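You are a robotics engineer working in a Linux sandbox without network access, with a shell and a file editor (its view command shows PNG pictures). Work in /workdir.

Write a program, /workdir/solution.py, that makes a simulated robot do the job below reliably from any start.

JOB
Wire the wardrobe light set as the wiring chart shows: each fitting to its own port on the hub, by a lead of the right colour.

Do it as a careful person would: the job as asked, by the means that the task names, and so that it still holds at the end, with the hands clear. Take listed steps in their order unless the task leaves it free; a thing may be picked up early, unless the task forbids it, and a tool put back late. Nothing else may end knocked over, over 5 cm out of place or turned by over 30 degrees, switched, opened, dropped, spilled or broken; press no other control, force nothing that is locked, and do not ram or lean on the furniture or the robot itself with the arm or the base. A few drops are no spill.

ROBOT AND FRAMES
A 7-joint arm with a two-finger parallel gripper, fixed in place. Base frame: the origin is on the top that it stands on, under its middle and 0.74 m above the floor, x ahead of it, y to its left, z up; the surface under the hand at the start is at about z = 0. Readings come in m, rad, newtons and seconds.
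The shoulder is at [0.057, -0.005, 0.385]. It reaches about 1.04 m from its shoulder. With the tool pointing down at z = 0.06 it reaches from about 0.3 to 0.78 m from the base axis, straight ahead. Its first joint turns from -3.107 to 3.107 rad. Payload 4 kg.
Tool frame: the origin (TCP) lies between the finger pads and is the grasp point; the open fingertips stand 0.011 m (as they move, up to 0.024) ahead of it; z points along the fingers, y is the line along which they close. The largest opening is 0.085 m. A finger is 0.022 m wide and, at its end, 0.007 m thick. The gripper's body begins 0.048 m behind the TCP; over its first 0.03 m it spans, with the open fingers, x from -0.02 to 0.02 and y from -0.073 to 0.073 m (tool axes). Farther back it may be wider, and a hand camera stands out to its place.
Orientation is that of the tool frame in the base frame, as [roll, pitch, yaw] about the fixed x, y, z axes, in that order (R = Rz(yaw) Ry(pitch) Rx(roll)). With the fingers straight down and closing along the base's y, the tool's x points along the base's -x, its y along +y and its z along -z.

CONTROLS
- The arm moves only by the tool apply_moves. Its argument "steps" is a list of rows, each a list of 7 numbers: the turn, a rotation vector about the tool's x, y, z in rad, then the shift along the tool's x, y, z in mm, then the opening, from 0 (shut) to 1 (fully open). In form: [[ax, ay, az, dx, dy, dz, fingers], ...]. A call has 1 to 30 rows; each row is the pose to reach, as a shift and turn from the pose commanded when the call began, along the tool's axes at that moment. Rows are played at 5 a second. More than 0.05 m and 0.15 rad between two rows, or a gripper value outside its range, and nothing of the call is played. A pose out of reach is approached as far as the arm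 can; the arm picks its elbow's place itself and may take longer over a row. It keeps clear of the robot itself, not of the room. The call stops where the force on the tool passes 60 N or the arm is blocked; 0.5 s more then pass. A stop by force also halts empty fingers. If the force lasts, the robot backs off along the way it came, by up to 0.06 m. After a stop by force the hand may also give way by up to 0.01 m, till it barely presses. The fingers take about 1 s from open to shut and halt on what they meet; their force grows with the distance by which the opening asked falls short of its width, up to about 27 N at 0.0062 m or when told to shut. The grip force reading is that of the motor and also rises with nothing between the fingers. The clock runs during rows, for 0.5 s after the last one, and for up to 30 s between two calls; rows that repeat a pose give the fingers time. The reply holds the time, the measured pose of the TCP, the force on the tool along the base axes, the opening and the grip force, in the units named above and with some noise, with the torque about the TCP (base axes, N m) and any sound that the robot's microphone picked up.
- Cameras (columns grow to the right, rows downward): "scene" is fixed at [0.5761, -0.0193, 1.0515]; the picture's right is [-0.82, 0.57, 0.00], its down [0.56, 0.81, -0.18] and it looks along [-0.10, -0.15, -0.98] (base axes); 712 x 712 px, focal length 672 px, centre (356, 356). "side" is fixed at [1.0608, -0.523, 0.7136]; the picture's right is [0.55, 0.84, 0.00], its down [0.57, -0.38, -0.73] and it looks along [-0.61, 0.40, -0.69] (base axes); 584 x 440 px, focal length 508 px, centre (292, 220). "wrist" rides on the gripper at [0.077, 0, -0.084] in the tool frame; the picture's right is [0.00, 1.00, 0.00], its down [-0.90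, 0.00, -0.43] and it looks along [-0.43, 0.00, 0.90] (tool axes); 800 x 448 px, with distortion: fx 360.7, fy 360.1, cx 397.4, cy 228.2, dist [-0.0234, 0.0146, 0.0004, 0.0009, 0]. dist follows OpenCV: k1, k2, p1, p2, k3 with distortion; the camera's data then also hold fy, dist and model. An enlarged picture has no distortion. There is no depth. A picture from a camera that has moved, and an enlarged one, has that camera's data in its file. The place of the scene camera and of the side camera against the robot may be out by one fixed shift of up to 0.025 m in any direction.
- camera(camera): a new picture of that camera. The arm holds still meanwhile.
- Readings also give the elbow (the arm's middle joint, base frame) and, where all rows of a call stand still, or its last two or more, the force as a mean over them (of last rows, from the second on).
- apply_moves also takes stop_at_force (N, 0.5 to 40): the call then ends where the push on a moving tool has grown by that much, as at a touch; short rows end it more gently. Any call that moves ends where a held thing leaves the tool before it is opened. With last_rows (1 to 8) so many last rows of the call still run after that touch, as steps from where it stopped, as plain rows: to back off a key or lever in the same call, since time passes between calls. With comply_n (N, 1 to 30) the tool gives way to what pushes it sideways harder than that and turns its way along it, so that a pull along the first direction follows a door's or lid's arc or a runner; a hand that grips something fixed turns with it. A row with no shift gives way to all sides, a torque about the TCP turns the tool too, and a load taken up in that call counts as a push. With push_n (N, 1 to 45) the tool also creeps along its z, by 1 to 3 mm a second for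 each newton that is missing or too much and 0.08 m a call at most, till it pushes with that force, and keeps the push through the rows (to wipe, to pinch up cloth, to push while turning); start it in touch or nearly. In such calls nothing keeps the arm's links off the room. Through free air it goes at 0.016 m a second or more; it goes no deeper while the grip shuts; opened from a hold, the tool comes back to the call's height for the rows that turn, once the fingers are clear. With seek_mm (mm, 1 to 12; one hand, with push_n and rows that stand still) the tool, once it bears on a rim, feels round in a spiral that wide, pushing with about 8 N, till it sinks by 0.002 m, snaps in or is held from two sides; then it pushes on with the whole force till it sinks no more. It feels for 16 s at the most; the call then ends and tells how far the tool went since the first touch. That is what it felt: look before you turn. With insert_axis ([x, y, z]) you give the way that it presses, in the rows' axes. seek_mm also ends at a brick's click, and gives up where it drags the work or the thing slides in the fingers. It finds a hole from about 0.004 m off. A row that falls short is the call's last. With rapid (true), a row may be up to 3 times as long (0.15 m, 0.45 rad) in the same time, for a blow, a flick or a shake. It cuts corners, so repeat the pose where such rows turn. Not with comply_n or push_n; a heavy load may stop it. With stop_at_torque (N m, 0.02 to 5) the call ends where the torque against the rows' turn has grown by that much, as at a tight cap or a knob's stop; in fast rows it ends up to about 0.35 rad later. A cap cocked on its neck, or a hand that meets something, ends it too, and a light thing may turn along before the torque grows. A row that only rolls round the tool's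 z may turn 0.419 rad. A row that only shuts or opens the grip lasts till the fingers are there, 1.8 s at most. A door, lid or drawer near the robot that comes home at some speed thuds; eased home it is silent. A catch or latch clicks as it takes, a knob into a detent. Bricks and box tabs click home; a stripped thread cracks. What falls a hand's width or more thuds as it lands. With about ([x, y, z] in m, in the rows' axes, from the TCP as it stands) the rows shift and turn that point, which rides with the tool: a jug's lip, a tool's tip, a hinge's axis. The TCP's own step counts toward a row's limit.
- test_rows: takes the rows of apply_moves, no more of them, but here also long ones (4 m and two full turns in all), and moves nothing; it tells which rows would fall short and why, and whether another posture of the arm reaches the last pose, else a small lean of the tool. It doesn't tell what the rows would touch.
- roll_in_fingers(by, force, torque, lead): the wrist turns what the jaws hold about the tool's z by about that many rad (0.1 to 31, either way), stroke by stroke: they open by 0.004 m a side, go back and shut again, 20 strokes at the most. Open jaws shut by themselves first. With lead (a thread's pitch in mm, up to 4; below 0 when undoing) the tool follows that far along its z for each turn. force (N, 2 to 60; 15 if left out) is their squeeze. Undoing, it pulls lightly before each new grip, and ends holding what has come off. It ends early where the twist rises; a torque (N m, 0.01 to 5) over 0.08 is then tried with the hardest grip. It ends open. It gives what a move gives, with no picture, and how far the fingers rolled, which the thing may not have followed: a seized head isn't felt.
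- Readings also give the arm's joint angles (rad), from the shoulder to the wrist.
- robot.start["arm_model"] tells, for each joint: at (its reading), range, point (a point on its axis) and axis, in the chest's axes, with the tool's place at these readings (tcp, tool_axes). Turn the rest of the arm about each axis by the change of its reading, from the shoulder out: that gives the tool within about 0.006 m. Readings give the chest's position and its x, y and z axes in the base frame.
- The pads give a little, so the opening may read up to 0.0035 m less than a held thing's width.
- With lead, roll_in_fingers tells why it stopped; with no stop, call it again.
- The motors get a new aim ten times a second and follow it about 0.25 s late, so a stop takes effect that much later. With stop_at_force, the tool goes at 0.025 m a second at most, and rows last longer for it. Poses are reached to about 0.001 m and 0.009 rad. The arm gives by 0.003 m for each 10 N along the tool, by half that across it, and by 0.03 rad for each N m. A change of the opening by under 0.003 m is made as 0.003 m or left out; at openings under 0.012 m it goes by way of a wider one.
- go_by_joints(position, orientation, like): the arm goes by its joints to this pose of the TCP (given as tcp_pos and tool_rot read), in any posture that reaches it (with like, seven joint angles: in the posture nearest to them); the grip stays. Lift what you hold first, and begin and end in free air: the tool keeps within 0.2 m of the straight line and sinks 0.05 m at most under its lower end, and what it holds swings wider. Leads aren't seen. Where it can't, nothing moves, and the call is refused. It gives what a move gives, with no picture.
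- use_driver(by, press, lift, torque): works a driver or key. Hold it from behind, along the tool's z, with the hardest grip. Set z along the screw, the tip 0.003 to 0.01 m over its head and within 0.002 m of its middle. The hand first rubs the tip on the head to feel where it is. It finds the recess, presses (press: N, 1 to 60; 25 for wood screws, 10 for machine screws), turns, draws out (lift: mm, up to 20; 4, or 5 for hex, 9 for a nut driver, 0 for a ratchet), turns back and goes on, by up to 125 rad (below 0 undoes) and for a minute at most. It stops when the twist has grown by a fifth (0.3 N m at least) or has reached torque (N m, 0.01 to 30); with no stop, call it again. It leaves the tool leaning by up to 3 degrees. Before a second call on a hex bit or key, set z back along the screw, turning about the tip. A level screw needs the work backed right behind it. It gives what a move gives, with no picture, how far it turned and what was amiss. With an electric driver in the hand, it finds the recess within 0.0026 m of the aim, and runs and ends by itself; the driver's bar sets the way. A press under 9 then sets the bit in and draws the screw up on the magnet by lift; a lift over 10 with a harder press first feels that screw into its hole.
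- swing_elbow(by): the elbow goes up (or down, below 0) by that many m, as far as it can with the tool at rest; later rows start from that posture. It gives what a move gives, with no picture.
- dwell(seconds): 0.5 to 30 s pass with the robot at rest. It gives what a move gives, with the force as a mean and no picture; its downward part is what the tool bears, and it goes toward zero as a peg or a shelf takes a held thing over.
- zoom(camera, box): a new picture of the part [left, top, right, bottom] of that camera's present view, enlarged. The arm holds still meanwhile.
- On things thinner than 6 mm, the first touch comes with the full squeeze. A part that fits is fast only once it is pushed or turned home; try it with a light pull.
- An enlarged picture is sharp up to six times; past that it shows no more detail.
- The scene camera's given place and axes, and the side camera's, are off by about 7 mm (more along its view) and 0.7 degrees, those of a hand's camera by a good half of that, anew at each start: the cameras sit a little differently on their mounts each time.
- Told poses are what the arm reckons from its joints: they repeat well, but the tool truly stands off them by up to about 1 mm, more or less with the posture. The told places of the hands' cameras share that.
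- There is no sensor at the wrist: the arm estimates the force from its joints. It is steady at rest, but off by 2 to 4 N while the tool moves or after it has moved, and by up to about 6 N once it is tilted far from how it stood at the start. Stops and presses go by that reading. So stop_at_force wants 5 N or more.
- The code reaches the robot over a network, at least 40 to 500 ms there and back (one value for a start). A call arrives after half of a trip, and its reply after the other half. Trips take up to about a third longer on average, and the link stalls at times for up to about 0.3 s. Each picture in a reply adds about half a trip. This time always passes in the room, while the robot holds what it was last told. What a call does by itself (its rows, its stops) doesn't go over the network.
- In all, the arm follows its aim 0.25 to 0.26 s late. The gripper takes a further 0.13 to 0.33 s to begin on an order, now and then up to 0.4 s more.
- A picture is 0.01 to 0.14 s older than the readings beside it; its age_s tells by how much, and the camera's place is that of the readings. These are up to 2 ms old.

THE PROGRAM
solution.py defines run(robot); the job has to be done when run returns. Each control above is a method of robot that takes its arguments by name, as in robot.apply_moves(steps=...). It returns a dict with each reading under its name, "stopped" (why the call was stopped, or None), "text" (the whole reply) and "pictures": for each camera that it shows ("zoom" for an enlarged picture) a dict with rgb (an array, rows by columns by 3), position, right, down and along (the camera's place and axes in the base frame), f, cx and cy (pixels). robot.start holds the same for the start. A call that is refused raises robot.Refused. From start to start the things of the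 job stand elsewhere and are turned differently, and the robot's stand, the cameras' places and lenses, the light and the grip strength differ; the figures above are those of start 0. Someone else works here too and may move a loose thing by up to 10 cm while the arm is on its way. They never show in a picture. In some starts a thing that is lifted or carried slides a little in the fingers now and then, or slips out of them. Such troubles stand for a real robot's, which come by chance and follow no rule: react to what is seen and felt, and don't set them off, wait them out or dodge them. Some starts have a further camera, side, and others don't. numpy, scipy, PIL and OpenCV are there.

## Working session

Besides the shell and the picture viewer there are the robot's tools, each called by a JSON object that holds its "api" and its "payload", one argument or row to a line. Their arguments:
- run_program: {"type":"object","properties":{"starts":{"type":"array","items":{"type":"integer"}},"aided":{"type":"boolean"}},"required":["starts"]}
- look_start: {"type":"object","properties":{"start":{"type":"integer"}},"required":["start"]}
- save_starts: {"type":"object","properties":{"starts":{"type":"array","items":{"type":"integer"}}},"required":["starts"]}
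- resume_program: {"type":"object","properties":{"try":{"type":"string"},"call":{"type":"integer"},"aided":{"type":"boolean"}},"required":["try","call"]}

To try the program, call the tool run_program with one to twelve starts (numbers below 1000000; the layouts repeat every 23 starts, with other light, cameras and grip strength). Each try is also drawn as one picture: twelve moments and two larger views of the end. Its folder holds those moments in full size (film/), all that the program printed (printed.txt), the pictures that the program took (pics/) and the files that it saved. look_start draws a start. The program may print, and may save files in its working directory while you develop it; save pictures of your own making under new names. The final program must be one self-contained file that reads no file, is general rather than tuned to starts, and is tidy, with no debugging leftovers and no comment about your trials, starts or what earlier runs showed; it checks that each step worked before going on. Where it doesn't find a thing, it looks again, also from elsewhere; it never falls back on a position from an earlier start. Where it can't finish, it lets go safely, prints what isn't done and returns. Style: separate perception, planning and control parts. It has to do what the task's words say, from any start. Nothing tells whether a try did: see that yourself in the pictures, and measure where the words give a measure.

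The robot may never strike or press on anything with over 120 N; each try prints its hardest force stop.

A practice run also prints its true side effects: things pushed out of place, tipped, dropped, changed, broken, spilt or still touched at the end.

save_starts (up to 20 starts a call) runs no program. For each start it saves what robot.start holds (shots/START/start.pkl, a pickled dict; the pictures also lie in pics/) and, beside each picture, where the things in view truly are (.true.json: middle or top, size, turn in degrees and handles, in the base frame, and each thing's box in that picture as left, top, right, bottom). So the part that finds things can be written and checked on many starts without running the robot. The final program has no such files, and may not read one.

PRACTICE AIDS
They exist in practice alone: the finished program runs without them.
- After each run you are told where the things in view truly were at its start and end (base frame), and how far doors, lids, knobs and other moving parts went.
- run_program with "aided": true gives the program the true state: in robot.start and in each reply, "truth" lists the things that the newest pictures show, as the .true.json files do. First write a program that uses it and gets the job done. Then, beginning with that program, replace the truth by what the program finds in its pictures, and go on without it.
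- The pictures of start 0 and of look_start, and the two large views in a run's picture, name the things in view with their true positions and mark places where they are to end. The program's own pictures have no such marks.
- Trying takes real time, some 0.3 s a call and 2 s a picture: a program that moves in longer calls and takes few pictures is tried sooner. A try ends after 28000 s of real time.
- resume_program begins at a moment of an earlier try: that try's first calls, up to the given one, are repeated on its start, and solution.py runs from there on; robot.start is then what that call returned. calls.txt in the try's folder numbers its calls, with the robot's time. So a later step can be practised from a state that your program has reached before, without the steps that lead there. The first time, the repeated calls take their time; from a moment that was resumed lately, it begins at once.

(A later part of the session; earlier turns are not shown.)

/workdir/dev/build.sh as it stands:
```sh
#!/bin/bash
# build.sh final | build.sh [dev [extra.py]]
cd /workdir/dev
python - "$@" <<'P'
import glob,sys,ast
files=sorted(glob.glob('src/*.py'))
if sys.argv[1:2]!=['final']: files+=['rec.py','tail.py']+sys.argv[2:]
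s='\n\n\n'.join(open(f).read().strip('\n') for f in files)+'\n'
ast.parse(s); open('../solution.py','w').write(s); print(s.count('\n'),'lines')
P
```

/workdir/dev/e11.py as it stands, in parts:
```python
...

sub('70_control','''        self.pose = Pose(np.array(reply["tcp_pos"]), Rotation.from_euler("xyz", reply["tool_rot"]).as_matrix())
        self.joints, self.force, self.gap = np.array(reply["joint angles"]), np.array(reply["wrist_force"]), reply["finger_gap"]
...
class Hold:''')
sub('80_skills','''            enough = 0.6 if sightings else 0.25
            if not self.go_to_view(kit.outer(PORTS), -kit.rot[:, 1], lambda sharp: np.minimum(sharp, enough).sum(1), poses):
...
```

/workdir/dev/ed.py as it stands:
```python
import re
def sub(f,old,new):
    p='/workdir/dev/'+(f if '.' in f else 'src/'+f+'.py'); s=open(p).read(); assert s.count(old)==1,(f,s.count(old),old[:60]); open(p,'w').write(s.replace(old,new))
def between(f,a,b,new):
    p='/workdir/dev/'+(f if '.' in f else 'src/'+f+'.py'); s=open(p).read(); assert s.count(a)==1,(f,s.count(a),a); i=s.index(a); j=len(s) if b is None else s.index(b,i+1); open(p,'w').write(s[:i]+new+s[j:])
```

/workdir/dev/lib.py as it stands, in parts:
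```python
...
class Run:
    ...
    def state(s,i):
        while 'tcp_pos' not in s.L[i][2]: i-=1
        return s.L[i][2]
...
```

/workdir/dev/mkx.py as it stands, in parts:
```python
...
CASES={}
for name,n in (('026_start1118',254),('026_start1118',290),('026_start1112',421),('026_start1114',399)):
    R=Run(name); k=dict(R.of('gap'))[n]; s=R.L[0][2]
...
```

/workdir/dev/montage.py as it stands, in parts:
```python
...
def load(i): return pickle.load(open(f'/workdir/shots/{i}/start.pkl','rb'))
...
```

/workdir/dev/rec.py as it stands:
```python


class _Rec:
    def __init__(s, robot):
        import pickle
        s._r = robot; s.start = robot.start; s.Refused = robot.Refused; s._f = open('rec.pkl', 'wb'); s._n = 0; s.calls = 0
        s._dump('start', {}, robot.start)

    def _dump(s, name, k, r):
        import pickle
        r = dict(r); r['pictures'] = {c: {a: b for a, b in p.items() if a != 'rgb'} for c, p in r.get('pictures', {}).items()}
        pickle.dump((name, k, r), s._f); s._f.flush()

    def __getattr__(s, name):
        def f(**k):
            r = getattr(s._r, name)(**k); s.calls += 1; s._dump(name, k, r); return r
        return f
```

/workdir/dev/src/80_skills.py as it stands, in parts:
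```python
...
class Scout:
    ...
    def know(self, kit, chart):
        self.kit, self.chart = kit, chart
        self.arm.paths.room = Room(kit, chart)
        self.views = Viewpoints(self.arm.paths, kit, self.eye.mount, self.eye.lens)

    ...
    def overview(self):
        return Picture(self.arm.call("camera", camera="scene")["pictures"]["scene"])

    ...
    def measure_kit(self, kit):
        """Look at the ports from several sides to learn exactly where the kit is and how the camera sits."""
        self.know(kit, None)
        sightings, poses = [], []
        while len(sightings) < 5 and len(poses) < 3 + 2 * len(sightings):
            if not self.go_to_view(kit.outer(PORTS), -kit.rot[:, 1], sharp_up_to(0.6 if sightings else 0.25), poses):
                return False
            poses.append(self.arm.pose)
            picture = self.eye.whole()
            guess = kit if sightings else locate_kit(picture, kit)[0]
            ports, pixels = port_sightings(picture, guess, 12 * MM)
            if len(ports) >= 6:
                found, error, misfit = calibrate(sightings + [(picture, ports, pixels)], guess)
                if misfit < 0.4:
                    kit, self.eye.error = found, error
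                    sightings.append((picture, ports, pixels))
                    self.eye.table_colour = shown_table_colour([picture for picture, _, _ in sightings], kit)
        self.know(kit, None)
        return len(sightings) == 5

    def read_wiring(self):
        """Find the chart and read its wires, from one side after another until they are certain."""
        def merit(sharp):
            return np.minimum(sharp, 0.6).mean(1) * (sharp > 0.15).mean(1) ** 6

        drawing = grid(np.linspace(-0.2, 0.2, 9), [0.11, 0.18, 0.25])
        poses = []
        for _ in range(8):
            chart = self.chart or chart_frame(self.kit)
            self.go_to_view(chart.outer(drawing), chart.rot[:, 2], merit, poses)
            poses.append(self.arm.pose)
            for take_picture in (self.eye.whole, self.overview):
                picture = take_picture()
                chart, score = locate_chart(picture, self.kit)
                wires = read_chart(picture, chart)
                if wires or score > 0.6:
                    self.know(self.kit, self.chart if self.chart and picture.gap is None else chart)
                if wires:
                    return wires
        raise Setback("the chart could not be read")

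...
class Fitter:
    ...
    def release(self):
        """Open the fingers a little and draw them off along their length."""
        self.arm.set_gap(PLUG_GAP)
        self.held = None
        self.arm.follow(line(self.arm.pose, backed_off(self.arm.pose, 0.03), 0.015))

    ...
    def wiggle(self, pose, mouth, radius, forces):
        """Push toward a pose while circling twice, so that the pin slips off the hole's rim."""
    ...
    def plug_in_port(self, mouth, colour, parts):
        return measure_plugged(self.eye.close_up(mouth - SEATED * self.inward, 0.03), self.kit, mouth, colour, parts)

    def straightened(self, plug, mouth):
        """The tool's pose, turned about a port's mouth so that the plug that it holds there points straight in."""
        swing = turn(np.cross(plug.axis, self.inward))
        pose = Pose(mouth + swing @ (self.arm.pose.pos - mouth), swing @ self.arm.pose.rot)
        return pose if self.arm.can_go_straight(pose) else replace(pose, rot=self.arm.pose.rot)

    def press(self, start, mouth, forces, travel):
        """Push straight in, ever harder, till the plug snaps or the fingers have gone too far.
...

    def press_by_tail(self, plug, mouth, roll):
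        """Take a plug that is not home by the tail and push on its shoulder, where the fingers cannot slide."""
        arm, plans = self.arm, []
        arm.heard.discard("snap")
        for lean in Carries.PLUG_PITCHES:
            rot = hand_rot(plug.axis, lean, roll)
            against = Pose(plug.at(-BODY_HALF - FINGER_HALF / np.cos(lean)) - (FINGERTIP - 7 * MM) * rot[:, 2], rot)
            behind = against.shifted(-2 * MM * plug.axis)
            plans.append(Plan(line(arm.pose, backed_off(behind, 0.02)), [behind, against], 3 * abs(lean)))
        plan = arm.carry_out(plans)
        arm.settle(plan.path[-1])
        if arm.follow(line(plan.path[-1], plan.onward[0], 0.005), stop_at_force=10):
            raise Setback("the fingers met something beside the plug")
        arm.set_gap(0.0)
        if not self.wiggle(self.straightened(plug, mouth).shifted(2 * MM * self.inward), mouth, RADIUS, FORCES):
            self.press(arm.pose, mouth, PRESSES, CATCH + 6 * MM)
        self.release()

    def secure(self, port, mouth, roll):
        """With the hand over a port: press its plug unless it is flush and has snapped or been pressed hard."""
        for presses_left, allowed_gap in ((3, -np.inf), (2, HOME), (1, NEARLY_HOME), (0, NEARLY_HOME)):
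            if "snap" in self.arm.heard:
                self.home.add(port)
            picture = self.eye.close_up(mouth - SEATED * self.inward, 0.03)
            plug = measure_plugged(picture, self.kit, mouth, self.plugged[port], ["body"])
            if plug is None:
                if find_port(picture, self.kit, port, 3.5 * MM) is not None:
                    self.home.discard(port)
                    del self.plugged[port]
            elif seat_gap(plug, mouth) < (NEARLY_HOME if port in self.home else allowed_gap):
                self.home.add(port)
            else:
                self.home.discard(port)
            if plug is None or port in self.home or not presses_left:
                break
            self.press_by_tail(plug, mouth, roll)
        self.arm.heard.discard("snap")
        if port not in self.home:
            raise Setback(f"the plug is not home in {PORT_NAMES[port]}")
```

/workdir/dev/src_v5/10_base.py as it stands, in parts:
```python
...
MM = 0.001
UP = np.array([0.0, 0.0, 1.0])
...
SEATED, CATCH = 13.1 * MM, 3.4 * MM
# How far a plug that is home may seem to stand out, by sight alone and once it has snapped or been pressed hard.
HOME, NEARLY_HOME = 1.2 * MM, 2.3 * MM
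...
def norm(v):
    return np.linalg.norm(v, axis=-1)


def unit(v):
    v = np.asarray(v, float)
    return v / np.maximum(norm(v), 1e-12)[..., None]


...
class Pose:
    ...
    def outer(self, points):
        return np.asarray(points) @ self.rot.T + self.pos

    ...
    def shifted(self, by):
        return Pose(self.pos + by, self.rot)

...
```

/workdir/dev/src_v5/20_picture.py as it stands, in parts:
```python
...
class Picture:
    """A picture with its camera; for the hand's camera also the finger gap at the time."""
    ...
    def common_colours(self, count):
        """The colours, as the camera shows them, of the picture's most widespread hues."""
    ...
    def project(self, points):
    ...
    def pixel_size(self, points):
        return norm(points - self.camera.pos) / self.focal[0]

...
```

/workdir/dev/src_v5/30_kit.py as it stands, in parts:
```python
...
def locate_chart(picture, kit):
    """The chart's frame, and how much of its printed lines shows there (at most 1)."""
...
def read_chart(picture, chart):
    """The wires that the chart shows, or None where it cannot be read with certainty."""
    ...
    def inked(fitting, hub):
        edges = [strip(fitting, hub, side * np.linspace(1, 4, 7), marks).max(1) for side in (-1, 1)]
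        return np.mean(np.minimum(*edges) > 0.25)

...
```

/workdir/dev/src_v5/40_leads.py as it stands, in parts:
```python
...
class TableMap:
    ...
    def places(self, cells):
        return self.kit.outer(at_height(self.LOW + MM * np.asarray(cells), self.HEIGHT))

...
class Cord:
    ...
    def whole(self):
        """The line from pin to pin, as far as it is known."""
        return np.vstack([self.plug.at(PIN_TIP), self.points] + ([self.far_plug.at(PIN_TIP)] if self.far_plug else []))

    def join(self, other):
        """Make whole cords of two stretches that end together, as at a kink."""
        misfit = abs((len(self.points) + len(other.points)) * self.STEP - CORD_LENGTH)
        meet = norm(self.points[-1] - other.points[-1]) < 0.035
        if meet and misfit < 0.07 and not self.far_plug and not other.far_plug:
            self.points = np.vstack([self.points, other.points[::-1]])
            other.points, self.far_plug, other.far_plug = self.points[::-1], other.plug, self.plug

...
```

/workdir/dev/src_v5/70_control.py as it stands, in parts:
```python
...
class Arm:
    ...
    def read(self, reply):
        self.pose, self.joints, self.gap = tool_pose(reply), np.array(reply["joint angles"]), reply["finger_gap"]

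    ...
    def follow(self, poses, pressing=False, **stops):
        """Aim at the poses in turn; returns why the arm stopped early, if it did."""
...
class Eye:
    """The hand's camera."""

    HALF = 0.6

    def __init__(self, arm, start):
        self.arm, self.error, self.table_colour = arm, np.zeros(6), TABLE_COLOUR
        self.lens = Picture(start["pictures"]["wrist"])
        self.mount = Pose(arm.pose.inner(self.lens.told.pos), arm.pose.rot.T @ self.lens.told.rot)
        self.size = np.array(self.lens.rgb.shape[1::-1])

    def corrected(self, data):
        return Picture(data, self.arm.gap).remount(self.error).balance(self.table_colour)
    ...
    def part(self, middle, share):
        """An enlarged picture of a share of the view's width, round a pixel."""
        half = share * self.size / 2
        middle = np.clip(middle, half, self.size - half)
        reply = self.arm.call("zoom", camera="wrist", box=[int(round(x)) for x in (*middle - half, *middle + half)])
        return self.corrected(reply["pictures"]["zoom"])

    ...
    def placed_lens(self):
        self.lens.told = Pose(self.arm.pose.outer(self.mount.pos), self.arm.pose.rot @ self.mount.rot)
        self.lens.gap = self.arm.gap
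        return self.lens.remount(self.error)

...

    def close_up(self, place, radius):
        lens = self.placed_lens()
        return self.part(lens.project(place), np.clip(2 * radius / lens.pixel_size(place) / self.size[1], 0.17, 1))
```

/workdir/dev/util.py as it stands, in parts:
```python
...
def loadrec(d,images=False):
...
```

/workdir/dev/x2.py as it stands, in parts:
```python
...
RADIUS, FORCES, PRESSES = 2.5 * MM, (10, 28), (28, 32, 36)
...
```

{"api": "resume_program", "payload": {
  "try": "026_start1118",
  "call": 290
}}

```text
start 1118: the program ran to its end; ended at 698 s after 1 calls; force stops 0; side effects: none; picture: runs/028_start1118/film.png
truly, at the start (base frame, m): blue lead middle [0.258, -0.191, 0.002]; blue plug middle [0.16, -0.138, 0.006], turned 50.0 degrees; blue plug middle [0.189, -0.104, 0.006], turned 50.0 degrees; white lead middle [0.434, -0.154, 0.003]; white plug middle [0.336, -0.101, 0.006], turned 50.0 degrees; white plug middle [0.365, -0.066, 0.006], turned 50.0 degrees; red lead middle [0.332, -0.099, 0.002]; red plug middle [0.261, -0.013, 0.006], turned 28.0 degrees; red plug middle [0.3, 0.008, 0.006], turned 28.0 degrees; white lead middle [0.628, 0.142, 0.002]; white plug middle [0.593, 0.247, 0.006], turned 7.0 degrees; white plug middle [0.636, 0.253, 0.006], turned 7.0 degrees; blue lead middle [0.706, 0.27, 0.002]; blue plug middle [0.626, 0.348, 0.006], turned 40.0 degrees; blue plug middle [0.657, 0.368, 0.006], turned 36.0 degrees; white lead middle [0.786, 0.255, 0.002]
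truly, at the end (base frame, m): blue lead middle [0.258, -0.191, 0.002]; blue plug middle [0.16, -0.138, 0.006], turned 50.0 degrees; blue plug middle [0.189, -0.104, 0.006], turned 50.0 degrees; white lead middle [0.587, 0.182, 0.068]; white plug middle [0.505, 0.147, 0.032], turned 45.0 degrees; white plug middle [0.567, 0.335, 0.076], turned -134.0 degrees; red lead middle [0.331, -0.1, 0.002]; red plug middle [0.261, -0.013, 0.006], turned 28.0 degrees; red plug middle [0.3, 0.006, 0.006], turned 26.0 degrees; white lead middle [0.439, 0.019, 0.03]; white plug middle [0.307, 0.075, 0.076], turned 45.0 degrees; white plug middle [0.481, 0.122, 0.032], turned 45.0 degrees; blue lead middle [0.706, 0.27, 0.002]; blue plug middle [0.626, 0.348, 0.006], turned 40.0 degrees; blue plug middle [0.657, 0.368, 0.006], turned 36.0 degrees; white lead middle [0.786, 0.255, 0.002]
Traceback (most recent call last):
  File "solution.py", line 2411, in run
    try: _run(robot)
         ~~~~^^^^^^^
  File "solution.py", line 2427, in _run
    f.secure(port, mouth, 0.0)
    ~~~~~~~~^^^^^^^^^^^^^^^^^^
  File "solution.py", line 2124, in secure
    raise Setback(f"the plug is not home in {PORT_NAMES[port]}")
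<run_path>.Setback: the plug is not home in RIGHT DOOR
```

```bash
cd /workdir/runs; cut -c1-400 027*/log.txt 028*/log.txt
```

```text
[1 1s] gap ['body'] None
[1 1s] Traceback (most recent call last):
  File "solution.py", line 2411, in run
    try: _run(robot)
         ~~~~^^^^^^^
  File "solution.py", line 2427, in _run
    f.secure(port, mouth, 0.0)
    ~~~~~~~~^^^^^^^^^^^^^^^^^^
  File "solution.py", line 2124, in secure
    raise Setback(f"the plug is not home in {PORT_NAMES[port]}")
<run_path>.Setback: the plug is not home in RIGHT DOOR

[1 1s] END
[1 1s] gap ['body'] None
[1 1s] Traceback (most recent call last):
  File "solution.py", line 2411, in run
    try: _run(robot)
         ~~~~^^^^^^^
  File "solution.py", line 2427, in _run
    f.secure(port, mouth, 0.0)
    ~~~~~~~~^^^^^^^^^^^^^^^^^^
  File "solution.py", line 2124, in secure
    raise Setback(f"the plug is not home in {PORT_NAMES[port]}")
<run_path>.Setback: the plug is not home in RIGHT DOOR

[1 1s] END
```

```bash
cd /workdir/dev; head -3 ../runs/027*/calls.txt; sed -n '189,198p' ../runs/026_start1118/calls.txt; grep -E "^\[19[0-9] " ../runs/026_start1118/log.txt | cut -c1-140; python - <<'E'
from lib import *
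print(loadrec('027_start1118')[0][2]['tcp_pos'],loadrec('027_start1118')[0][2]['joint angles'],loadrec('027_start1118')[0][2]['arm_model']['at'])
R=Run('026_start1118'); print(R.state(254)['tcp_pos'],R.state(254)['joint angles'])
E
grep -c refused ../runs/026_start111[24]/log.txt ../runs/024_start110[05]/log.txt; grep -l TAIL ../runs/0{14,15,16,20,24}_*/log.txt | while read f; do echo $f $(grep -c TAIL $f) $(grep -c refused $f); done
```

```text
1 1.8 s apply_moves
2 4.0 s apply_moves
3 4.5 s camera
189 479.4 s apply_moves
190 479.9 s zoom
191 480.6 s zoom
192 488.1 s apply_moves
193 504.4 s go_by_joints
194 507.6 s apply_moves
195 508.1 s zoom
196 510.0 s apply_moves
197 510.4 s zoom
198 513.0 s apply_moves
[191 740s] scene 5 r-233,47:368 r-192,33:364 b279,46:368 b-350,34:368 b-392,31:368 b316,39:368 w362,-28:364 w399,-46:364
[192 749s] call SETBACK go_by_joints was refused: it found no way there; nothing moved
[192 749s] posture False [-2.12  0.43 -1.9   1.86  0.22  1.73 -0.56]
[192 750s] call SETBACK go_by_joints was refused: it found no way there; nothing moved
[192 750s] posture False [-1.99  0.57 -1.96  1.86  0.29  1.77 -0.78]
[193 759s] posture True [ 0.92 -0.46  1.11  1.91  0.22  1.74 -0.61]
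[197 766s] piece blue True [ 0.188  -0.104   0.0054] moved [-1.1 -0.4 -0.1] axis [-0.7646  0.6443  0.0133] clutter 0.00
[0.5136, 0.2771, 0.1271] [0.009, 1.257, -1.248, 1.527, -1.854, -1.325, 0.904] [-0.1864, 0.71436, 0.54489, 1.29277, -0.36722, 1.23238, -2.39983]
[0.5139, 0.2776, 0.1275] [0.007, 1.26, -1.255, 1.527, -1.85, -1.33, 0.908]
../runs/026_start1112/log.txt:0
../runs/026_start1114/log.txt:2
../runs/024_start1100/log.txt:0
../runs/024_start1105/log.txt:0
../runs/016_start20/log.txt 1 0
../runs/016_start23/log.txt 1 6
../runs/016_start33/log.txt 1 0
../runs/020_start1002/log.txt 1 1
../runs/020_start1039/log.txt 1 0
../runs/020_start1050/log.txt 11 0
../runs/024_start1100/log.txt 1 0
../runs/024_start1105/log.txt 1 0
```

```bash
cd /workdir/dev; grep -E "^\[(4[5-9]|5[0-9]|8[0-9]) " ../runs/026_start1118/log.txt | cut -c1-120; python - <<'E'
s=open('mkx.py').read()
s=s.replace("('026_start1118',254),('026_start1118',290),","('026_start1118',53),")
s=s.replace("    f.secure(port, mouth, 0.0)\n","""    if JAM is not None:
        arm.opening = 0.0
        plug = f.plug_in_port(mouth, c["colour"], [])
        arm.follow([arm.pose.shifted(-3 * MM * f.inward)])
        pose = f.straightened(replace(plug, axis=unit(plug.axis + kit.rot @ JAM)), mouth)
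        f.press(pose, mouth, (6, 12, 16, 20, 24, 28), 7 * MM); f.release()
    with suppress(Setback): f.secure(port, mouth, 0.0)
""")
open('mkx.py','w').write(s)
E
python mkx.py "JAM, RADIUS, FORCES, PRESSES = [0, 0, 0.12], 0.8 * MM, (2, 12), (16, 20, 24, 28, 32, 36)"; ./build.sh dev x2.py
```

```text
[47 223s] held [-3.2  0.  19.3] -0.002 -> [-3.9  0.3 18.8] 0.011
[47 223s] line_up 1 roll -0.08 hole [-0.3  0.3  0.3]
[52 238s] wiggle None [ 0.2 -0.6  0.8] F [  1.4 -11.2   1.7]
[53 239s] gap [] 3.3 [0.    0.023]
[58 249s] press 0.0109 [-0.1, 1.3, 0.8] F[2, -13, -1] s0 | [-0.1, 3.5, 0.5] F[2, -14, 0] s0 | [-0.1, 4.9, 0.5] F[2, -20,
[82 358s] wiggle None [ 0.6 -2.1  1.1] F [  2.4 -10.2   4.1]
[83 361s] gap [] 4.5 [0.008 0.033]
[89 377s] press 0.0109 [-0.0, 0.8, 0.9] F[3, -10, 2] s0 | [0.1, 1.3, 0.9] F[4, -12, 2] s0 | [-0.0, 1.8, 1.1] F[4, -16, 2
2433 lines
```

{"api": "resume_program", "payload": {
  "try": "026_start1118",
  "call": 53
}}

```text
start 1118: the program ran to its end; ended at 166 s after 12 calls; force stops 0; side effects: none; picture: runs/029_start1118/film.png
truly, at the start (base frame, m): blue lead middle [0.258, -0.191, 0.002]; blue plug middle [0.16, -0.138, 0.006], turned 50.0 degrees; blue plug middle [0.189, -0.104, 0.006], turned 50.0 degrees; white lead middle [0.434, -0.154, 0.003]; white plug middle [0.336, -0.101, 0.006], turned 50.0 degrees; white plug middle [0.365, -0.066, 0.006], turned 50.0 degrees; red lead middle [0.332, -0.099, 0.002]; red plug middle [0.261, -0.013, 0.006], turned 28.0 degrees; red plug middle [0.3, 0.008, 0.006], turned 28.0 degrees; white lead middle [0.628, 0.142, 0.002]; white plug middle [0.593, 0.247, 0.006], turned 7.0 degrees; white plug middle [0.636, 0.253, 0.006], turned 7.0 degrees; blue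 lead middle [0.706, 0.27, 0.002]; blue plug middle [0.626, 0.348, 0.006], turned 40.0 degrees; blue plug middle [0.657, 0.368, 0.006], turned 36.0 degrees; white lead middle [0.786, 0.255, 0.002]
truly, at the end (base frame, m): blue lead middle [0.258, -0.191, 0.002]; blue plug middle [0.16, -0.138, 0.006], turned 50.0 degrees; blue plug middle [0.189, -0.104, 0.006], turned 50.0 degrees; white lead middle [0.434, -0.154, 0.003]; white plug middle [0.336, -0.101, 0.006], turned 50.0 degrees; white plug middle [0.365, -0.066, 0.006], turned 50.0 degrees; red lead middle [0.332, -0.099, 0.002]; red plug middle [0.261, -0.013, 0.006], turned 28.0 degrees; red plug middle [0.3, 0.008, 0.006], turned 28.0 degrees; white lead middle [0.6, 0.008, 0.008]; white plug middle [0.611, -0.158, 0.006], turned 176.0 degrees; white plug middle [0.481, 0.122, 0.033], turned 44.0 degrees; blue lead middle [0.706, 0.27, 0.002]; blue plug middle [0.626, 0.348, 0.006], turned 40.0 degrees; blue plug middle [0.657, 0.368, 0.006], turned 36.0 degrees; white lead middle [0.786, 0.255, 0.002]
```

```bash
cd /workdir/runs; cut -c1-400 029*/log.txt
```

```text
[1 2s] gap [] 3.7 [-0.005 -0.03 ]
[9 18s] press 0.0109 [-0.1, 2.1, 2.0] F[2, -11, 2] s0 | [-0.0, 2.4, 2.0] F[1, -17, 4] s0 | [-0.1, 2.5, 2.0] F[1, -22, 3] s0 | [-0.2, 3.5, 1.5] F[2, -23, 4] s0 | [-0.2, 7.7, 0.4] F[3, -25, 2] s1 | [-0.2, 10.4, 0.1] F[4, -28, -4] s1 | [-0.2, 10.3, 0.1] F[1, -6, 2] s1
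[12 23s] gap ['body'] -0.5 [ 0.015 -0.007]
[12 23s] END
```

```bash
cd /workdir/dev; python - <<'E'
s=open('mkx.py').read()
s=s.replace("(6, 12, 16, 20, 24, 28), 7 * MM); f.release()","(6, 8), 7 * MM); f.release()\n        st = f.straightened; f.straightened = lambda p, m: st(replace(p, axis=unit(p.axis + kit.rot @ JAM)), m)")
open('mkx.py','w').write(s)
E
python mkx.py "JAM, RADIUS, FORCES, PRESSES = [0, 0, 0.14], 2.5 * MM, (10, 28), (28, 32, 36)"; ./build.sh dev x2.py
```

```text
2434 lines
```

{"api": "resume_program", "payload": {
  "try": "026_start1118",
  "call": 53
}}

```text
start 1118: the program ran to its end; ended at 235 s after 53 calls; force stops 0; side effects: none; picture: runs/030_start1118/film.png
truly, at the start (base frame, m): blue lead middle [0.258, -0.191, 0.002]; blue plug middle [0.16, -0.138, 0.006], turned 50.0 degrees; blue plug middle [0.189, -0.104, 0.006], turned 50.0 degrees; white lead middle [0.434, -0.154, 0.003]; white plug middle [0.336, -0.101, 0.006], turned 50.0 degrees; white plug middle [0.365, -0.066, 0.006], turned 50.0 degrees; red lead middle [0.332, -0.099, 0.002]; red plug middle [0.261, -0.013, 0.006], turned 28.0 degrees; red plug middle [0.3, 0.008, 0.006], turned 28.0 degrees; white lead middle [0.628, 0.142, 0.002]; white plug middle [0.593, 0.247, 0.006], turned 7.0 degrees; white plug middle [0.636, 0.253, 0.006], turned 7.0 degrees; blue lead middle [0.706, 0.27, 0.002]; blue plug middle [0.626, 0.348, 0.006], turned 40.0 degrees; blue plug middle [0.657, 0.368, 0.006], turned 36.0 degrees; white lead middle [0.786, 0.255, 0.002]
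truly, at the end (base frame, m): blue lead middle [0.258, -0.191, 0.002]; blue plug middle [0.16, -0.138, 0.006], turned 50.0 degrees; blue plug middle [0.189, -0.104, 0.006], turned 50.0 degrees; white lead middle [0.434, -0.154, 0.003]; white plug middle [0.336, -0.101, 0.006], turned 50.0 degrees; white plug middle [0.365, -0.066, 0.006], turned 50.0 degrees; red lead middle [0.332, -0.099, 0.002]; red plug middle [0.261, -0.013, 0.006], turned 28.0 degrees; red plug middle [0.3, 0.008, 0.006], turned 28.0 degrees; white lead middle [0.601, 0.007, 0.01]; white plug middle [0.612, -0.158, 0.006], turned 176.0 degrees; white plug middle [0.483, 0.119, 0.035], turned 42.0 degrees; blue lead middle [0.706, 0.27, 0.002]; blue plug middle [0.626, 0.348, 0.006], turned 40.0 degrees; blue plug middle [0.657, 0.368, 0.006], turned 36.0 degrees; white lead middle [0.786, 0.255, 0.002]
```

```bash
cd /workdir/dev; python mkx.py "JAM, RADIUS, FORCES, PRESSES = [0, 0, 0.14], 0.8 * MM, (2, 12), (16, 20, 24, 28, 32, 36)"; ./build.sh dev x2.py
```

```text
2434 lines
```

{"api": "resume_program", "payload": {
  "try": "026_start1118",
  "call": 53
}}

```text
start 1118: the program ran to its end; ended at 248 s after 62 calls; force stops 0; side effects: none; picture: runs/031_start1118/film.png
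truly, at the start (base frame, m): blue lead middle [0.258, -0.191, 0.002]; blue plug middle [0.16, -0.138, 0.006], turned 50.0 degrees; blue plug middle [0.189, -0.104, 0.006], turned 50.0 degrees; white lead middle [0.434, -0.154, 0.003]; white plug middle [0.336, -0.101, 0.006], turned 50.0 degrees; white plug middle [0.365, -0.066, 0.006], turned 50.0 degrees; red lead middle [0.332, -0.099, 0.002]; red plug middle [0.261, -0.013, 0.006], turned 28.0 degrees; red plug middle [0.3, 0.008, 0.006], turned 28.0 degrees; white lead middle [0.628, 0.142, 0.002]; white plug middle [0.593, 0.247, 0.006], turned 7.0 degrees; white plug middle [0.636, 0.253, 0.006], turned 7.0 degrees; blue lead middle [0.706, 0.27, 0.002]; blue plug middle [0.626, 0.348, 0.006], turned 40.0 degrees; blue plug middle [0.657, 0.368, 0.006], turned 36.0 degrees; white lead middle [0.786, 0.255, 0.002]
truly, at the end (base frame, m): blue lead middle [0.258, -0.191, 0.002]; blue plug middle [0.16, -0.138, 0.006], turned 50.0 degrees; blue plug middle [0.189, -0.104, 0.006], turned 50.0 degrees; white lead middle [0.434, -0.154, 0.003]; white plug middle [0.336, -0.101, 0.006], turned 50.0 degrees; white plug middle [0.365, -0.066, 0.006], turned 50.0 degrees; red lead middle [0.332, -0.099, 0.002]; red plug middle [0.261, -0.013, 0.006], turned 28.0 degrees; red plug middle [0.3, 0.008, 0.006], turned 28.0 degrees; white lead middle [0.602, 0.007, 0.008]; white plug middle [0.611, -0.158, 0.006], turned 176.0 degrees; white plug middle [0.483, 0.12, 0.034], turned 43.0 degrees; blue lead middle [0.706, 0.27, 0.002]; blue plug middle [0.626, 0.348, 0.006], turned 40.0 degrees; blue plug middle [0.657, 0.368, 0.006], turned 36.0 degrees; white lead middle [0.786, 0.255, 0.002]
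```

```bash
cd /workdir/runs; cut -c1-420 030*/log.txt 031*/log.txt
```

```text
[1 1s] gap [] 3.4 [-0.003 -0.006]
[5 7s] press 0.0109 [-0.1, 3.4, 2.8] F[2, -11, 0] s0 | [-0.1, 3.4, 2.8] F[1, -13, 2] s0 | [-0.1, 3.5, 2.9] F[1, -5, 1] s0
[8 11s] gap ['body'] 2.9 [ 0.007 -0.076]
[16 21s] wiggle None [-0.7 -1.5 -0. ] F [  3.6 -32.1  -1.9]
[20 27s] press 0.0077 [-0.1, 0.1, 0.0] F[3, -28, -1] s0 | [-0.2, 0.2, 0.0] F[4, -31, -2] s0 | [-0.0, 0.3, 0.0] F[4, -35, -1] s0 | [-0.1, 0.4, -0.1] F[2, 0, -4] s0
[22 29s] TAIL
[23 30s] gap ['body'] 2.5 [ 0.023 -0.152]
[31 41s] wiggle None [-0.7 -1.4  0.8] F [  3.1 -30.9   0.8]
[35 46s] press 0.0077 [0.1, 0.2, 0.1] F[4, -29, 1] s0 | [-0.1, 0.4, 0.2] F[5, -33, 1] s0 | [-0.1, 0.8, 0.2] F[5, -36, 1] s0 | [-0.1, 0.8, 0.2] F[1, 1, -1] s0
[37 48s] TAIL
[38 49s] gap ['body'] 2.4 [ 0.012 -0.116]
[46 61s] wiggle None [-0.3 -1.3  0.3] F [  1.9 -32.9  -1.1]
[50 66s] press 0.0077 [-0.1, 0.1, 0.0] F[2, -29, -1] s0 | [-0.1, 0.3, 0.0] F[2, -34, -1] s0 | [-0.1, 0.4, 0.0] F[2, -38, -1] s0 | [-0.0, 0.3, -0.3] F[-1, -1, -1] s0
[52 68s] TAIL
[53 69s] gap ['body'] 2.7 [ 0.042 -0.141]
[53 69s] END
[1 1s] gap [] 3.5 [-0.001 -0.013]
[5 7s] press 0.0109 [-0.2, 3.3, 2.7] F[3, -11, 1] s0 | [-0.2, 3.3, 2.7] F[1, -13, 2] s0 | [-0.1, 3.4, 2.8] F[1, -5, 1] s0
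[8 10s] gap ['body'] 2.8 [ 0.005 -0.087]
[16 20s] wiggle None [-0.7 -1.9  0.2] F [  3.8 -14.9  -3.3]
[23 28s] press 0.0077 [0.0, 0.0, 0.0] F[4, -15, -2] s0 | [-0.1, 0.1, 0.0] F[5, -19, -3] s0 | [-0.1, 0.1, 0.1] F[4, -23, -2] s0 | [-0.2, 0.1, 0.0] F[4, -26, -1] s0 | [0.3, 0.8, -0.1] F[5, -30, -1] s0 | [0.2, 1.1, -0.1] F[4, -36, -1] s0 | [0.1, 1.1, -0.1] F[2, 1, -3] s0
[25 31s] TAIL
[26 31s] gap ['body'] 2.5 [-0.001 -0.157]
[34 41s] wiggle None [-0.1 -1.6  0.8] F [  1.6 -15.1   2.2]
[41 49s] press 0.0077 [-0.1, -0.1, 0.2] F[2, -17, 2] s0 | [-0.3, 0.1, 0.4] F[3, -21, 2] s0 | [-0.1, 0.1, 0.4] F[3, -25, 3] s0 | [-0.3, 0.3, 0.4] F[3, -29, 4] s0 | [-0.4, 0.7, 0.2] F[3, -33, 3] s0 | [-0.3, 0.8, 0.1] F[3, -36, 4] s0 | [-0.4, 0.9, 0.0] F[1, 1, 2] s0
[43 51s] TAIL
[44 52s] gap ['body'] 2.8 [ 0.025 -0.166]
[52 62s] wiggle None [ 0.2 -1.7  0.6] F [  2.  -11.6   1.2]
[59 72s] press 0.0077 [-0.1, 0.1, 0.2] F[2, -14, 1] s0 | [-0.2, 0.2, 0.4] F[1, -18, 2] s0 | [-0.3, 0.3, 0.5] F[1, -22, 2] s0 | [-0.4, 0.4, 0.4] F[1, -26, 3] s0 | [-0.5, 0.5, 0.3] F[1, -31, 3] s0 | [-0.7, 1.1, -0.8] F[1, -35, 2] s0 | [-0.7, 1.0, -1.5] F[2, 2, 1] s0
[61 75s] TAIL
[62 76s] gap ['body'] 2.7 [ 0.027 -0.047]
[62 76s] END
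```

```bash
cd /workdir/dev; python - <<'E'
from ed import *
sub('80_skills','''        if not self.wiggle(self.straightened(plug, mouth).shifted(2 * MM * self.inward), mouth, RADIUS, FORCES):
            self.press(arm.pose, mouth, PRESSES, CATCH + 6 * MM)
''','''        aimed = self.straightened(replace(plug, axis=unit(plug.axis - slant * UP)), mouth)
        if not self.wiggle(aimed.shifted(2 * MM * self.inward), mouth, 0.8 * MM, (2, 12)):
            start = aimed.shifted(((arm.pose.pos - aimed.pos) @ self.inward) * self.inward)
            self.press(start, mouth, (16, 20, 24, 28, 32, 36), CATCH + 6 * MM)
''')
sub('80_skills','''    def press_by_tail(self, plug, mouth, roll):
        """Take a plug that is not home by the tail and push on its shoulder, where the fingers cannot slide."""
''','''    def press_by_tail(self, plug, mouth, roll, slant):
        """Take a plug that is not home by the tail and push on its shoulder, where the fingers cannot slide.

        A tilted pin wedges and its tilt hardly shows from above, so it can be aimed upward by a slant.
        """
''')
sub('80_skills','''        for presses_left, allowed_gap in ((3, -np.inf), (2, HOME), (1, NEARLY_HOME), (0, NEARLY_HOME)):
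''','''        for allowed_gap, slant in ((-np.inf, 0.0), (HOME, 0.08), (HOME, -0.08), (HOME, None)):
''')
sub('80_skills','''port in self.home or not presses_left:
                break
            self.press_by_tail(plug, mouth, roll)''','''port in self.home or slant is None:
                break
            self.press_by_tail(plug, mouth, roll, slant)''')
sub('10_base','by sight alone and once it has snapped or been pressed hard.','by sight alone and once it has been heard to snap.')
E
python mkx.py "JAM = [0, 0, 0.14]"; ./build.sh dev x2.py
```

```text
2439 lines
```

{"api": "resume_program", "payload": {
  "try": "026_start1118",
  "call": 53
}}

```text
start 1118: the program ran to its end; ended at 218 s after 43 calls; force stops 0; side effects: none; picture: runs/032_start1118/film.png
truly, at the start (base frame, m): blue lead middle [0.258, -0.191, 0.002]; blue plug middle [0.16, -0.138, 0.006], turned 50.0 degrees; blue plug middle [0.189, -0.104, 0.006], turned 50.0 degrees; white lead middle [0.434, -0.154, 0.003]; white plug middle [0.336, -0.101, 0.006], turned 50.0 degrees; white plug middle [0.365, -0.066, 0.006], turned 50.0 degrees; red lead middle [0.332, -0.099, 0.002]; red plug middle [0.261, -0.013, 0.006], turned 28.0 degrees; red plug middle [0.3, 0.008, 0.006], turned 28.0 degrees; white lead middle [0.628, 0.142, 0.002]; white plug middle [0.593, 0.247, 0.006], turned 7.0 degrees; white plug middle [0.636, 0.253, 0.006], turned 7.0 degrees; blue lead middle [0.706, 0.27, 0.002]; blue plug middle [0.626, 0.348, 0.006], turned 40.0 degrees; blue plug middle [0.657, 0.368, 0.006], turned 36.0 degrees; white lead middle [0.786, 0.255, 0.002]
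truly, at the end (base frame, m): blue lead middle [0.258, -0.191, 0.002]; blue plug middle [0.16, -0.138, 0.006], turned 50.0 degrees; blue plug middle [0.189, -0.104, 0.006], turned 50.0 degrees; white lead middle [0.434, -0.154, 0.003]; white plug middle [0.336, -0.101, 0.006], turned 50.0 degrees; white plug middle [0.365, -0.066, 0.006], turned 50.0 degrees; red lead middle [0.332, -0.099, 0.002]; red plug middle [0.261, -0.013, 0.006], turned 28.0 degrees; red plug middle [0.3, 0.008, 0.006], turned 28.0 degrees; white lead middle [0.6, 0.008, 0.008]; white plug middle [0.611, -0.158, 0.006], turned 176.0 degrees; white plug middle [0.481, 0.122, 0.033], turned 43.0 degrees; blue lead middle [0.706, 0.27, 0.002]; blue plug middle [0.626, 0.348, 0.006], turned 40.0 degrees; blue plug middle [0.657, 0.368, 0.006], turned 36.0 degrees; white lead middle [0.786, 0.255, 0.002]
```

```bash
cd /workdir/runs; cut -c1-420 032*/log.txt
```

```text
[1 1s] gap [] 3.4 [-0.003 -0.006]
[5 7s] press 0.0109 [-0.3, 3.3, 2.8] F[3, -11, 0] s0 | [-0.2, 3.3, 2.8] F[2, -13, 2] s0 | [-0.3, 3.4, 2.8] F[1, -6, 1] s0
[8 10s] gap ['body'] 3.1 [ 0.007 -0.096]
[16 21s] wiggle None [-0.5 -2.2  0.1] F [  1.9 -12.5  -0.5]
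[23 30s] press 0.0077 [-0.1, -0.1, -0.0] F[2, -15, -1] s0 | [-0.1, -0.1, 0.1] F[2, -17, 1] s0 | [0.0, -0.0, 0.1] F[1, -22, 2] s0 | [0.0, -0.0, 0.1] F[0, -25, 3] s0 | [-0.1, 0.8, 0.1] F[1, -29, 3] s0 | [-0.1, 0.9, 0.0] F[0, -32, 4] s0 | [-0.1, 0.9, -0.4] F[3, 3, -1] s0
[25 32s] TAIL
[26 33s] gap ['body'] 2.6 [ 0.021 -0.135]
[34 43s] wiggle None [-0.7 -1.7  1.4] F [  1.4 -13.8  -0. ]
[40 52s] press 0.0077 [-0.1, -0.0, 0.1] F[2, -16, -1] s0 | [-0.1, 0.1, 0.2] F[0, -20, 2] s0 | [0.1, 0.0, -1.4] F[1, -24, 1] s0 | [0.2, 3.5, -3.1] F[1, -25, 1] s1 | [0.1, 3.7, -3.0] F[1, -30, 0] s1 | [0.2, 3.7, -3.0] F[1, 1, 0] s1
[42 54s] TAIL
[43 55s] gap ['body'] -0.5 [ 0.027 -0.051]
[43 55s] END
```

```bash
cd /workdir/dev; python - <<'E'
from ed import *
sub('30_kit','np.minimum(*edges) > 0.25)','np.minimum(*edges) > 0.12)')
sub('70_control','''    def close_up(self, place, radius):''','''    def framed(self, places):
        """The most enlarged picture that shows all these places."""
        pixels = self.placed_lens().project(places)
        low, high = pixels.min(0), pixels.max(0)
        return self.part((low + high) / 2, np.clip(((high - low) / self.size).max(), self.NARROWEST, 1))

    def close_up(self, place, radius):''')
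sub('70_control','''        return self.part(lens.project(place), np.clip(2 * radius / lens.pixel_size(place) / self.size[1], 0.17, 1))''',
'''        share = 2 * radius / lens.pixel_size(place) / self.size[1]
        return self.part(lens.project(place), np.clip(share, self.NARROWEST, 1))''')
sub('70_control','    HALF = 0.6\n','    HALF, NARROWEST = 0.6, 0.17\n')
sub('80_skills','''            for take_picture in (self.eye.whole, self.overview):
                picture = take_picture()
                chart, score = locate_chart(picture, self.kit)
                wires = read_chart(picture, chart)
                if wires or score > 0.6:
                    self.know(self.kit, self.chart if self.chart and picture.gap is None else chart)
                if wires:
                    return wires
''','''            picture = self.eye.whole()
            chart, score = locate_chart(picture, self.kit)
            wires = read_chart(self.eye.framed(chart.outer(drawing)), chart) or read_chart(picture, chart)
            if wires:
                self.know(self.kit, chart)
                return wires
            if score < 0.6 and self.chart is None:
                chart, score = locate_chart(self.overview(), self.kit)
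            if score >= 0.6:
                self.know(self.kit, chart)
''')
E
./build.sh dev; cat montage.py | head -20; ls ../shots | wc -l; du -sh ../shots
```

```text
2427 lines
import pickle, numpy as np, cv2, sys
def load(i): return pickle.load(open(f'/workdir/shots/{i}/start.pkl','rb'))
def mont(ims, cols):
    h=max(i.shape[0] for i in ims); w=max(i.shape[1] for i in ims)
    rows=(len(ims)+cols-1)//cols
    out=np.zeros((rows*h,cols*w,3),np.uint8)
    for k,i in enumerate(ims):
        if i.ndim==2: i=np.dstack([i]*3)
        out[k//cols*h:k//cols*h+i.shape[0],k%cols*w:k%cols*w+i.shape[1]]=i
    return out
if __name__=='__main__':
    for g in range(0,28,4):
        ims=[]
        for i in range(g,g+4):
            im=np.ascontiguousarray(load(i)['pictures']['scene']['rgb'][...,::-1])
            cv2.putText(im,str(i),(10,30),0,1,(0,255,255),2); ims.append(im)
        cv2.imwrite(f'/workdir/view/m{g//4}.png',mont(ims,2))
88
428M	../shots
```

{"api": "save_starts", "payload": {
  "starts": [1120,1200,1201,1202,1203,1204,1205,1206,1207,1208,1209,1210,1211,1212,1213,1214,1215,1216,1217,1218]
}}

```text
shots/1120: start.pkl, pics/000_scene.true.json, pics/000_wrist.true.json, pics/000_side.true.json
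shots/1200: start.pkl, pics/000_scene.true.json, pics/000_wrist.true.json, pics/000_side.true.json
shots/1201: start.pkl, pics/000_scene.true.json, pics/000_wrist.true.json, pics/000_side.true.json
shots/1202: start.pkl, pics/000_scene.true.json, pics/000_wrist.true.json, pics/000_side.true.json
shots/1203: start.pkl, pics/000_scene.true.json, pics/000_wrist.true.json, pics/000_side.true.json
shots/1204: start.pkl, pics/000_scene.true.json, pics/000_wrist.true.json, pics/000_side.true.json
shots/1205: start.pkl, pics/000_scene.true.json, pics/000_wrist.true.json, pics/000_side.true.json
shots/1206: start.pkl, pics/000_scene.true.json, pics/000_wrist.true.json, pics/000_side.true.json
shots/1207: start.pkl, pics/000_scene.true.json, pics/000_wrist.true.json, pics/000_side.true.json
shots/1208: start.pkl, pics/000_scene.true.json, pics/000_wrist.true.json, pics/000_side.true.json
shots/1209: start.pkl, pics/000_scene.true.json, pics/000_wrist.true.json, pics/000_side.true.json
shots/1210: start.pkl, pics/000_scene.true.json, pics/000_wrist.true.json, pics/000_side.true.json
shots/1211: start.pkl, pics/000_scene.true.json, pics/000_wrist.true.json, pics/000_side.true.json
shots/1212: start.pkl, pics/000_scene.true.json, pics/000_wrist.true.json, pics/000_side.true.json
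shots/1213: start.pkl, pics/000_scene.true.json, pics/000_wrist.true.json, pics/000_side.true.json
shots/1214: start.pkl, pics/000_scene.true.json, pics/000_wrist.true.json, pics/000_side.true.json
shots/1215: start.pkl, pics/000_scene.true.json, pics/000_wrist.true.json, pics/000_side.true.json
shots/1216: start.pkl, pics/000_scene.true.json, pics/000_wrist.true.json, pics/000_side.true.json
shots/1217: start.pkl, pics/000_scene.true.json, pics/000_wrist.true.json, pics/000_side.true.json
shots/1218: start.pkl, pics/000_scene.true.json, pics/000_wrist.true.json, pics/000_side.true.json
```

{"api": "save_starts", "payload": {
  "starts": [1219,1220,1221,1222,1223,1224,1225,1226,1227,1228,1229,1230,1231,1232,1233,1234,1235,1236,1237,1238]
}}

```text
shots/1219: start.pkl, pics/000_scene.true.json, pics/000_wrist.true.json, pics/000_side.true.json
shots/1220: start.pkl, pics/000_scene.true.json, pics/000_wrist.true.json, pics/000_side.true.json
shots/1221: start.pkl, pics/000_scene.true.json, pics/000_wrist.true.json, pics/000_side.true.json
shots/1222: start.pkl, pics/000_scene.true.json, pics/000_wrist.true.json, pics/000_side.true.json
shots/1223: start.pkl, pics/000_scene.true.json, pics/000_wrist.true.json, pics/000_side.true.json
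shots/1224: start.pkl, pics/000_scene.true.json, pics/000_wrist.true.json, pics/000_side.true.json
shots/1225: start.pkl, pics/000_scene.true.json, pics/000_wrist.true.json, pics/000_side.true.json
shots/1226: start.pkl, pics/000_scene.true.json, pics/000_wrist.true.json, pics/000_side.true.json
shots/1227: start.pkl, pics/000_scene.true.json, pics/000_wrist.true.json, pics/000_side.true.json
shots/1228: start.pkl, pics/000_scene.true.json, pics/000_wrist.true.json, pics/000_side.true.json
shots/1229: start.pkl, pics/000_scene.true.json, pics/000_wrist.true.json, pics/000_side.true.json
shots/1230: start.pkl, pics/000_scene.true.json, pics/000_wrist.true.json, pics/000_side.true.json
shots/1231: start.pkl, pics/000_scene.true.json, pics/000_wrist.true.json, pics/000_side.true.json
shots/1232: start.pkl, pics/000_scene.true.json, pics/000_wrist.true.json, pics/000_side.true.json
shots/1233: start.pkl, pics/000_scene.true.json, pics/000_wrist.true.json, pics/000_side.true.json
shots/1234: start.pkl, pics/000_scene.true.json, pics/000_wrist.true.json, pics/000_side.true.json
shots/1235: start.pkl, pics/000_scene.true.json, pics/000_wrist.true.json, pics/000_side.true.json
shots/1236: start.pkl, pics/000_scene.true.json, pics/000_wrist.true.json, pics/000_side.true.json
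shots/1237: start.pkl, pics/000_scene.true.json, pics/000_wrist.true.json, pics/000_side.true.json
shots/1238: start.pkl, pics/000_scene.true.json, pics/000_wrist.true.json, pics/000_side.true.json
```

{"api": "save_starts", "payload": {
  "starts": [1239,1240,1241,1242,1243,1244,1245,1246,1247,1248,1249,1250,1251,1252,1253,1254,1255,1256,1257,1258]
}}

```text
shots/1239: start.pkl, pics/000_scene.true.json, pics/000_wrist.true.json, pics/000_side.true.json
shots/1240: start.pkl, pics/000_scene.true.json, pics/000_wrist.true.json, pics/000_side.true.json
shots/1241: start.pkl, pics/000_scene.true.json, pics/000_wrist.true.json, pics/000_side.true.json
shots/1242: start.pkl, pics/000_scene.true.json, pics/000_wrist.true.json, pics/000_side.true.json
shots/1243: start.pkl, pics/000_scene.true.json, pics/000_wrist.true.json, pics/000_side.true.json
shots/1244: start.pkl, pics/000_scene.true.json, pics/000_wrist.true.json, pics/000_side.true.json
shots/1245: start.pkl, pics/000_scene.true.json, pics/000_wrist.true.json, pics/000_side.true.json
shots/1246: start.pkl, pics/000_scene.true.json, pics/000_wrist.true.json, pics/000_side.true.json
shots/1247: start.pkl, pics/000_scene.true.json, pics/000_wrist.true.json, pics/000_side.true.json
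shots/1248: start.pkl, pics/000_scene.true.json, pics/000_wrist.true.json, pics/000_side.true.json
shots/1249: start.pkl, pics/000_scene.true.json, pics/000_wrist.true.json, pics/000_side.true.json
shots/1250: start.pkl, pics/000_scene.true.json, pics/000_wrist.true.json, pics/000_side.true.json
shots/1251: start.pkl, pics/000_scene.true.json, pics/000_wrist.true.json, pics/000_side.true.json
shots/1252: start.pkl, pics/000_scene.true.json, pics/000_wrist.true.json, pics/000_side.true.json
shots/1253: start.pkl, pics/000_scene.true.json, pics/000_wrist.true.json, pics/000_side.true.json
shots/1254: start.pkl, pics/000_scene.true.json, pics/000_wrist.true.json, pics/000_side.true.json
shots/1255: start.pkl, pics/000_scene.true.json, pics/000_wrist.true.json, pics/000_side.true.json
shots/1256: start.pkl, pics/000_scene.true.json, pics/000_wrist.true.json, pics/000_side.true.json
shots/1257: start.pkl, pics/000_scene.true.json, pics/000_wrist.true.json, pics/000_side.true.json
shots/1258: start.pkl, pics/000_scene.true.json, pics/000_wrist.true.json, pics/000_side.true.json
```

```bash
cd /workdir/dev; cat > t_ext.py <<'E'
from lib import *
import os
ran={int(d.split('start')[1]) for d in os.listdir('/workdir/runs') if d[:3]>='020'}
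rows={}
for s in sorted(int(d) for d in os.listdir('/workdir/shots') if d.isdigit()):
    st=load(s); im=np.float32(st['pictures']['wrist']['rgb']); g=im.mean(-1)
    p=Picture(st['pictures']['wrist'],st['finger_gap'])
    cols=[c for c in p.common_colours(4) if c[1]>1.02*np.sqrt(c[0]*c[2])]
    c=cols[0] if cols else np.full(3,np.nan)
    sm=cv2.GaussianBlur(im,(0,0),2); mask=norm(sm-c)<12
    noise=1.48*np.median(np.abs(((im-sm)[...,0]-(im-sm)[...,1])[mask])) if mask.any() else np.nan
    def grad(x): return np.hypot(cv2.Sobel(x,-1,1,0),cv2.Sobel(x,-1,0,1))
    a,b=grad(g),grad(cv2.GaussianBlur(g,(0,0),1.5)); e=b>np.percentile(b,99.7)
    rows[s]=dict(sharp=np.median(a[e]/b[e]),noise=noise,relnoise=noise/c[1]*100,green=c[1],rg=c[0]/c[1],bg=c[2]/c[1],clip=(im.min(-1)>250).mean(),f=p.focal[0],sceneb=np.median(st['pictures']['scene']['rgb']))
for k in next(iter(rows.values())):
    o=sorted((v[k],s) for s,v in rows.items() if np.isfinite(v[k]))
    fmt=lambda x:' '.join(f"{s}{'*' if s in ran else ''}:{v:.2f}" for v,s in x)
    print(k,'LOW',fmt(o[:5]),'| med %.2f | HIGH'%o[len(o)//2][0],fmt(o[-5:]),'| 1120: %.2f'%rows[1120][k])
E
python t_ext.py
```

```text
sharp LOW 1059:1.39 1232:1.47 1236:1.48 1227:1.49 2:1.50 | med 1.81 | HIGH 1023:2.13 1001:2.16 13:2.18 1251:2.18 9:2.28 | 1120: 1.51
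noise LOW 1252:0.61 1251:0.63 8:0.63 1053:0.63 1231:0.63 | med 0.89 | HIGH 1023:1.52 1046*:1.54 1226:1.55 1206:1.58 1004*:1.59 | 1120: 0.85
relnoise LOW 1010:0.32 5:0.34 1021:0.35 1204:0.36 3:0.36 | med 0.61 | HIGH 1238:1.09 1:1.10 1002*:1.10 1029:1.11 1207:1.17 | 1120: 0.66
green LOW 1241:120.00 1228:122.00 1215:123.00 1216:123.00 1253:123.00 | med 153.00 | HIGH 1258:201.00 1244:204.00 1010:212.00 3:214.00 1046*:222.00 | 1120: 129.00
rg LOW 14:0.78 1058:0.81 1240:0.82 1250:0.82 1248:0.82 | med 0.86 | HIGH 4:1.02 1027*:1.02 1004*:1.02 5:1.03 1010:1.03 | 1120: 0.88
bg LOW 1042*:0.81 1241:0.83 1024:0.85 1254:0.86 17:0.86 | med 0.90 | HIGH 1204:0.95 24:0.96 1244:0.96 14:0.96 1002*:0.98 | 1120: 0.87
clip LOW 1:0.00 2:0.00 5:0.00 8:0.00 9:0.00 | med 0.00 | HIGH 1056:0.04 1211:0.04 1058:0.04 1239:0.05 1040:0.08 | 1120: 0.00
f LOW 0:360.70 1:360.70 2:360.70 3:360.70 4:360.70 | med 360.70 | HIGH 1254:360.70 1255:360.70 1256:360.70 1257:360.70 1258:360.70 | 1120: 360.70
sceneb LOW 1032:106.00 1203:108.00 1019:113.00 1028*:113.00 1054:113.00 | med 131.00 | HIGH 1202:156.00 1228:157.00 1236:158.00 1002*:161.00 1029:162.00 | 1120: 139.00
```

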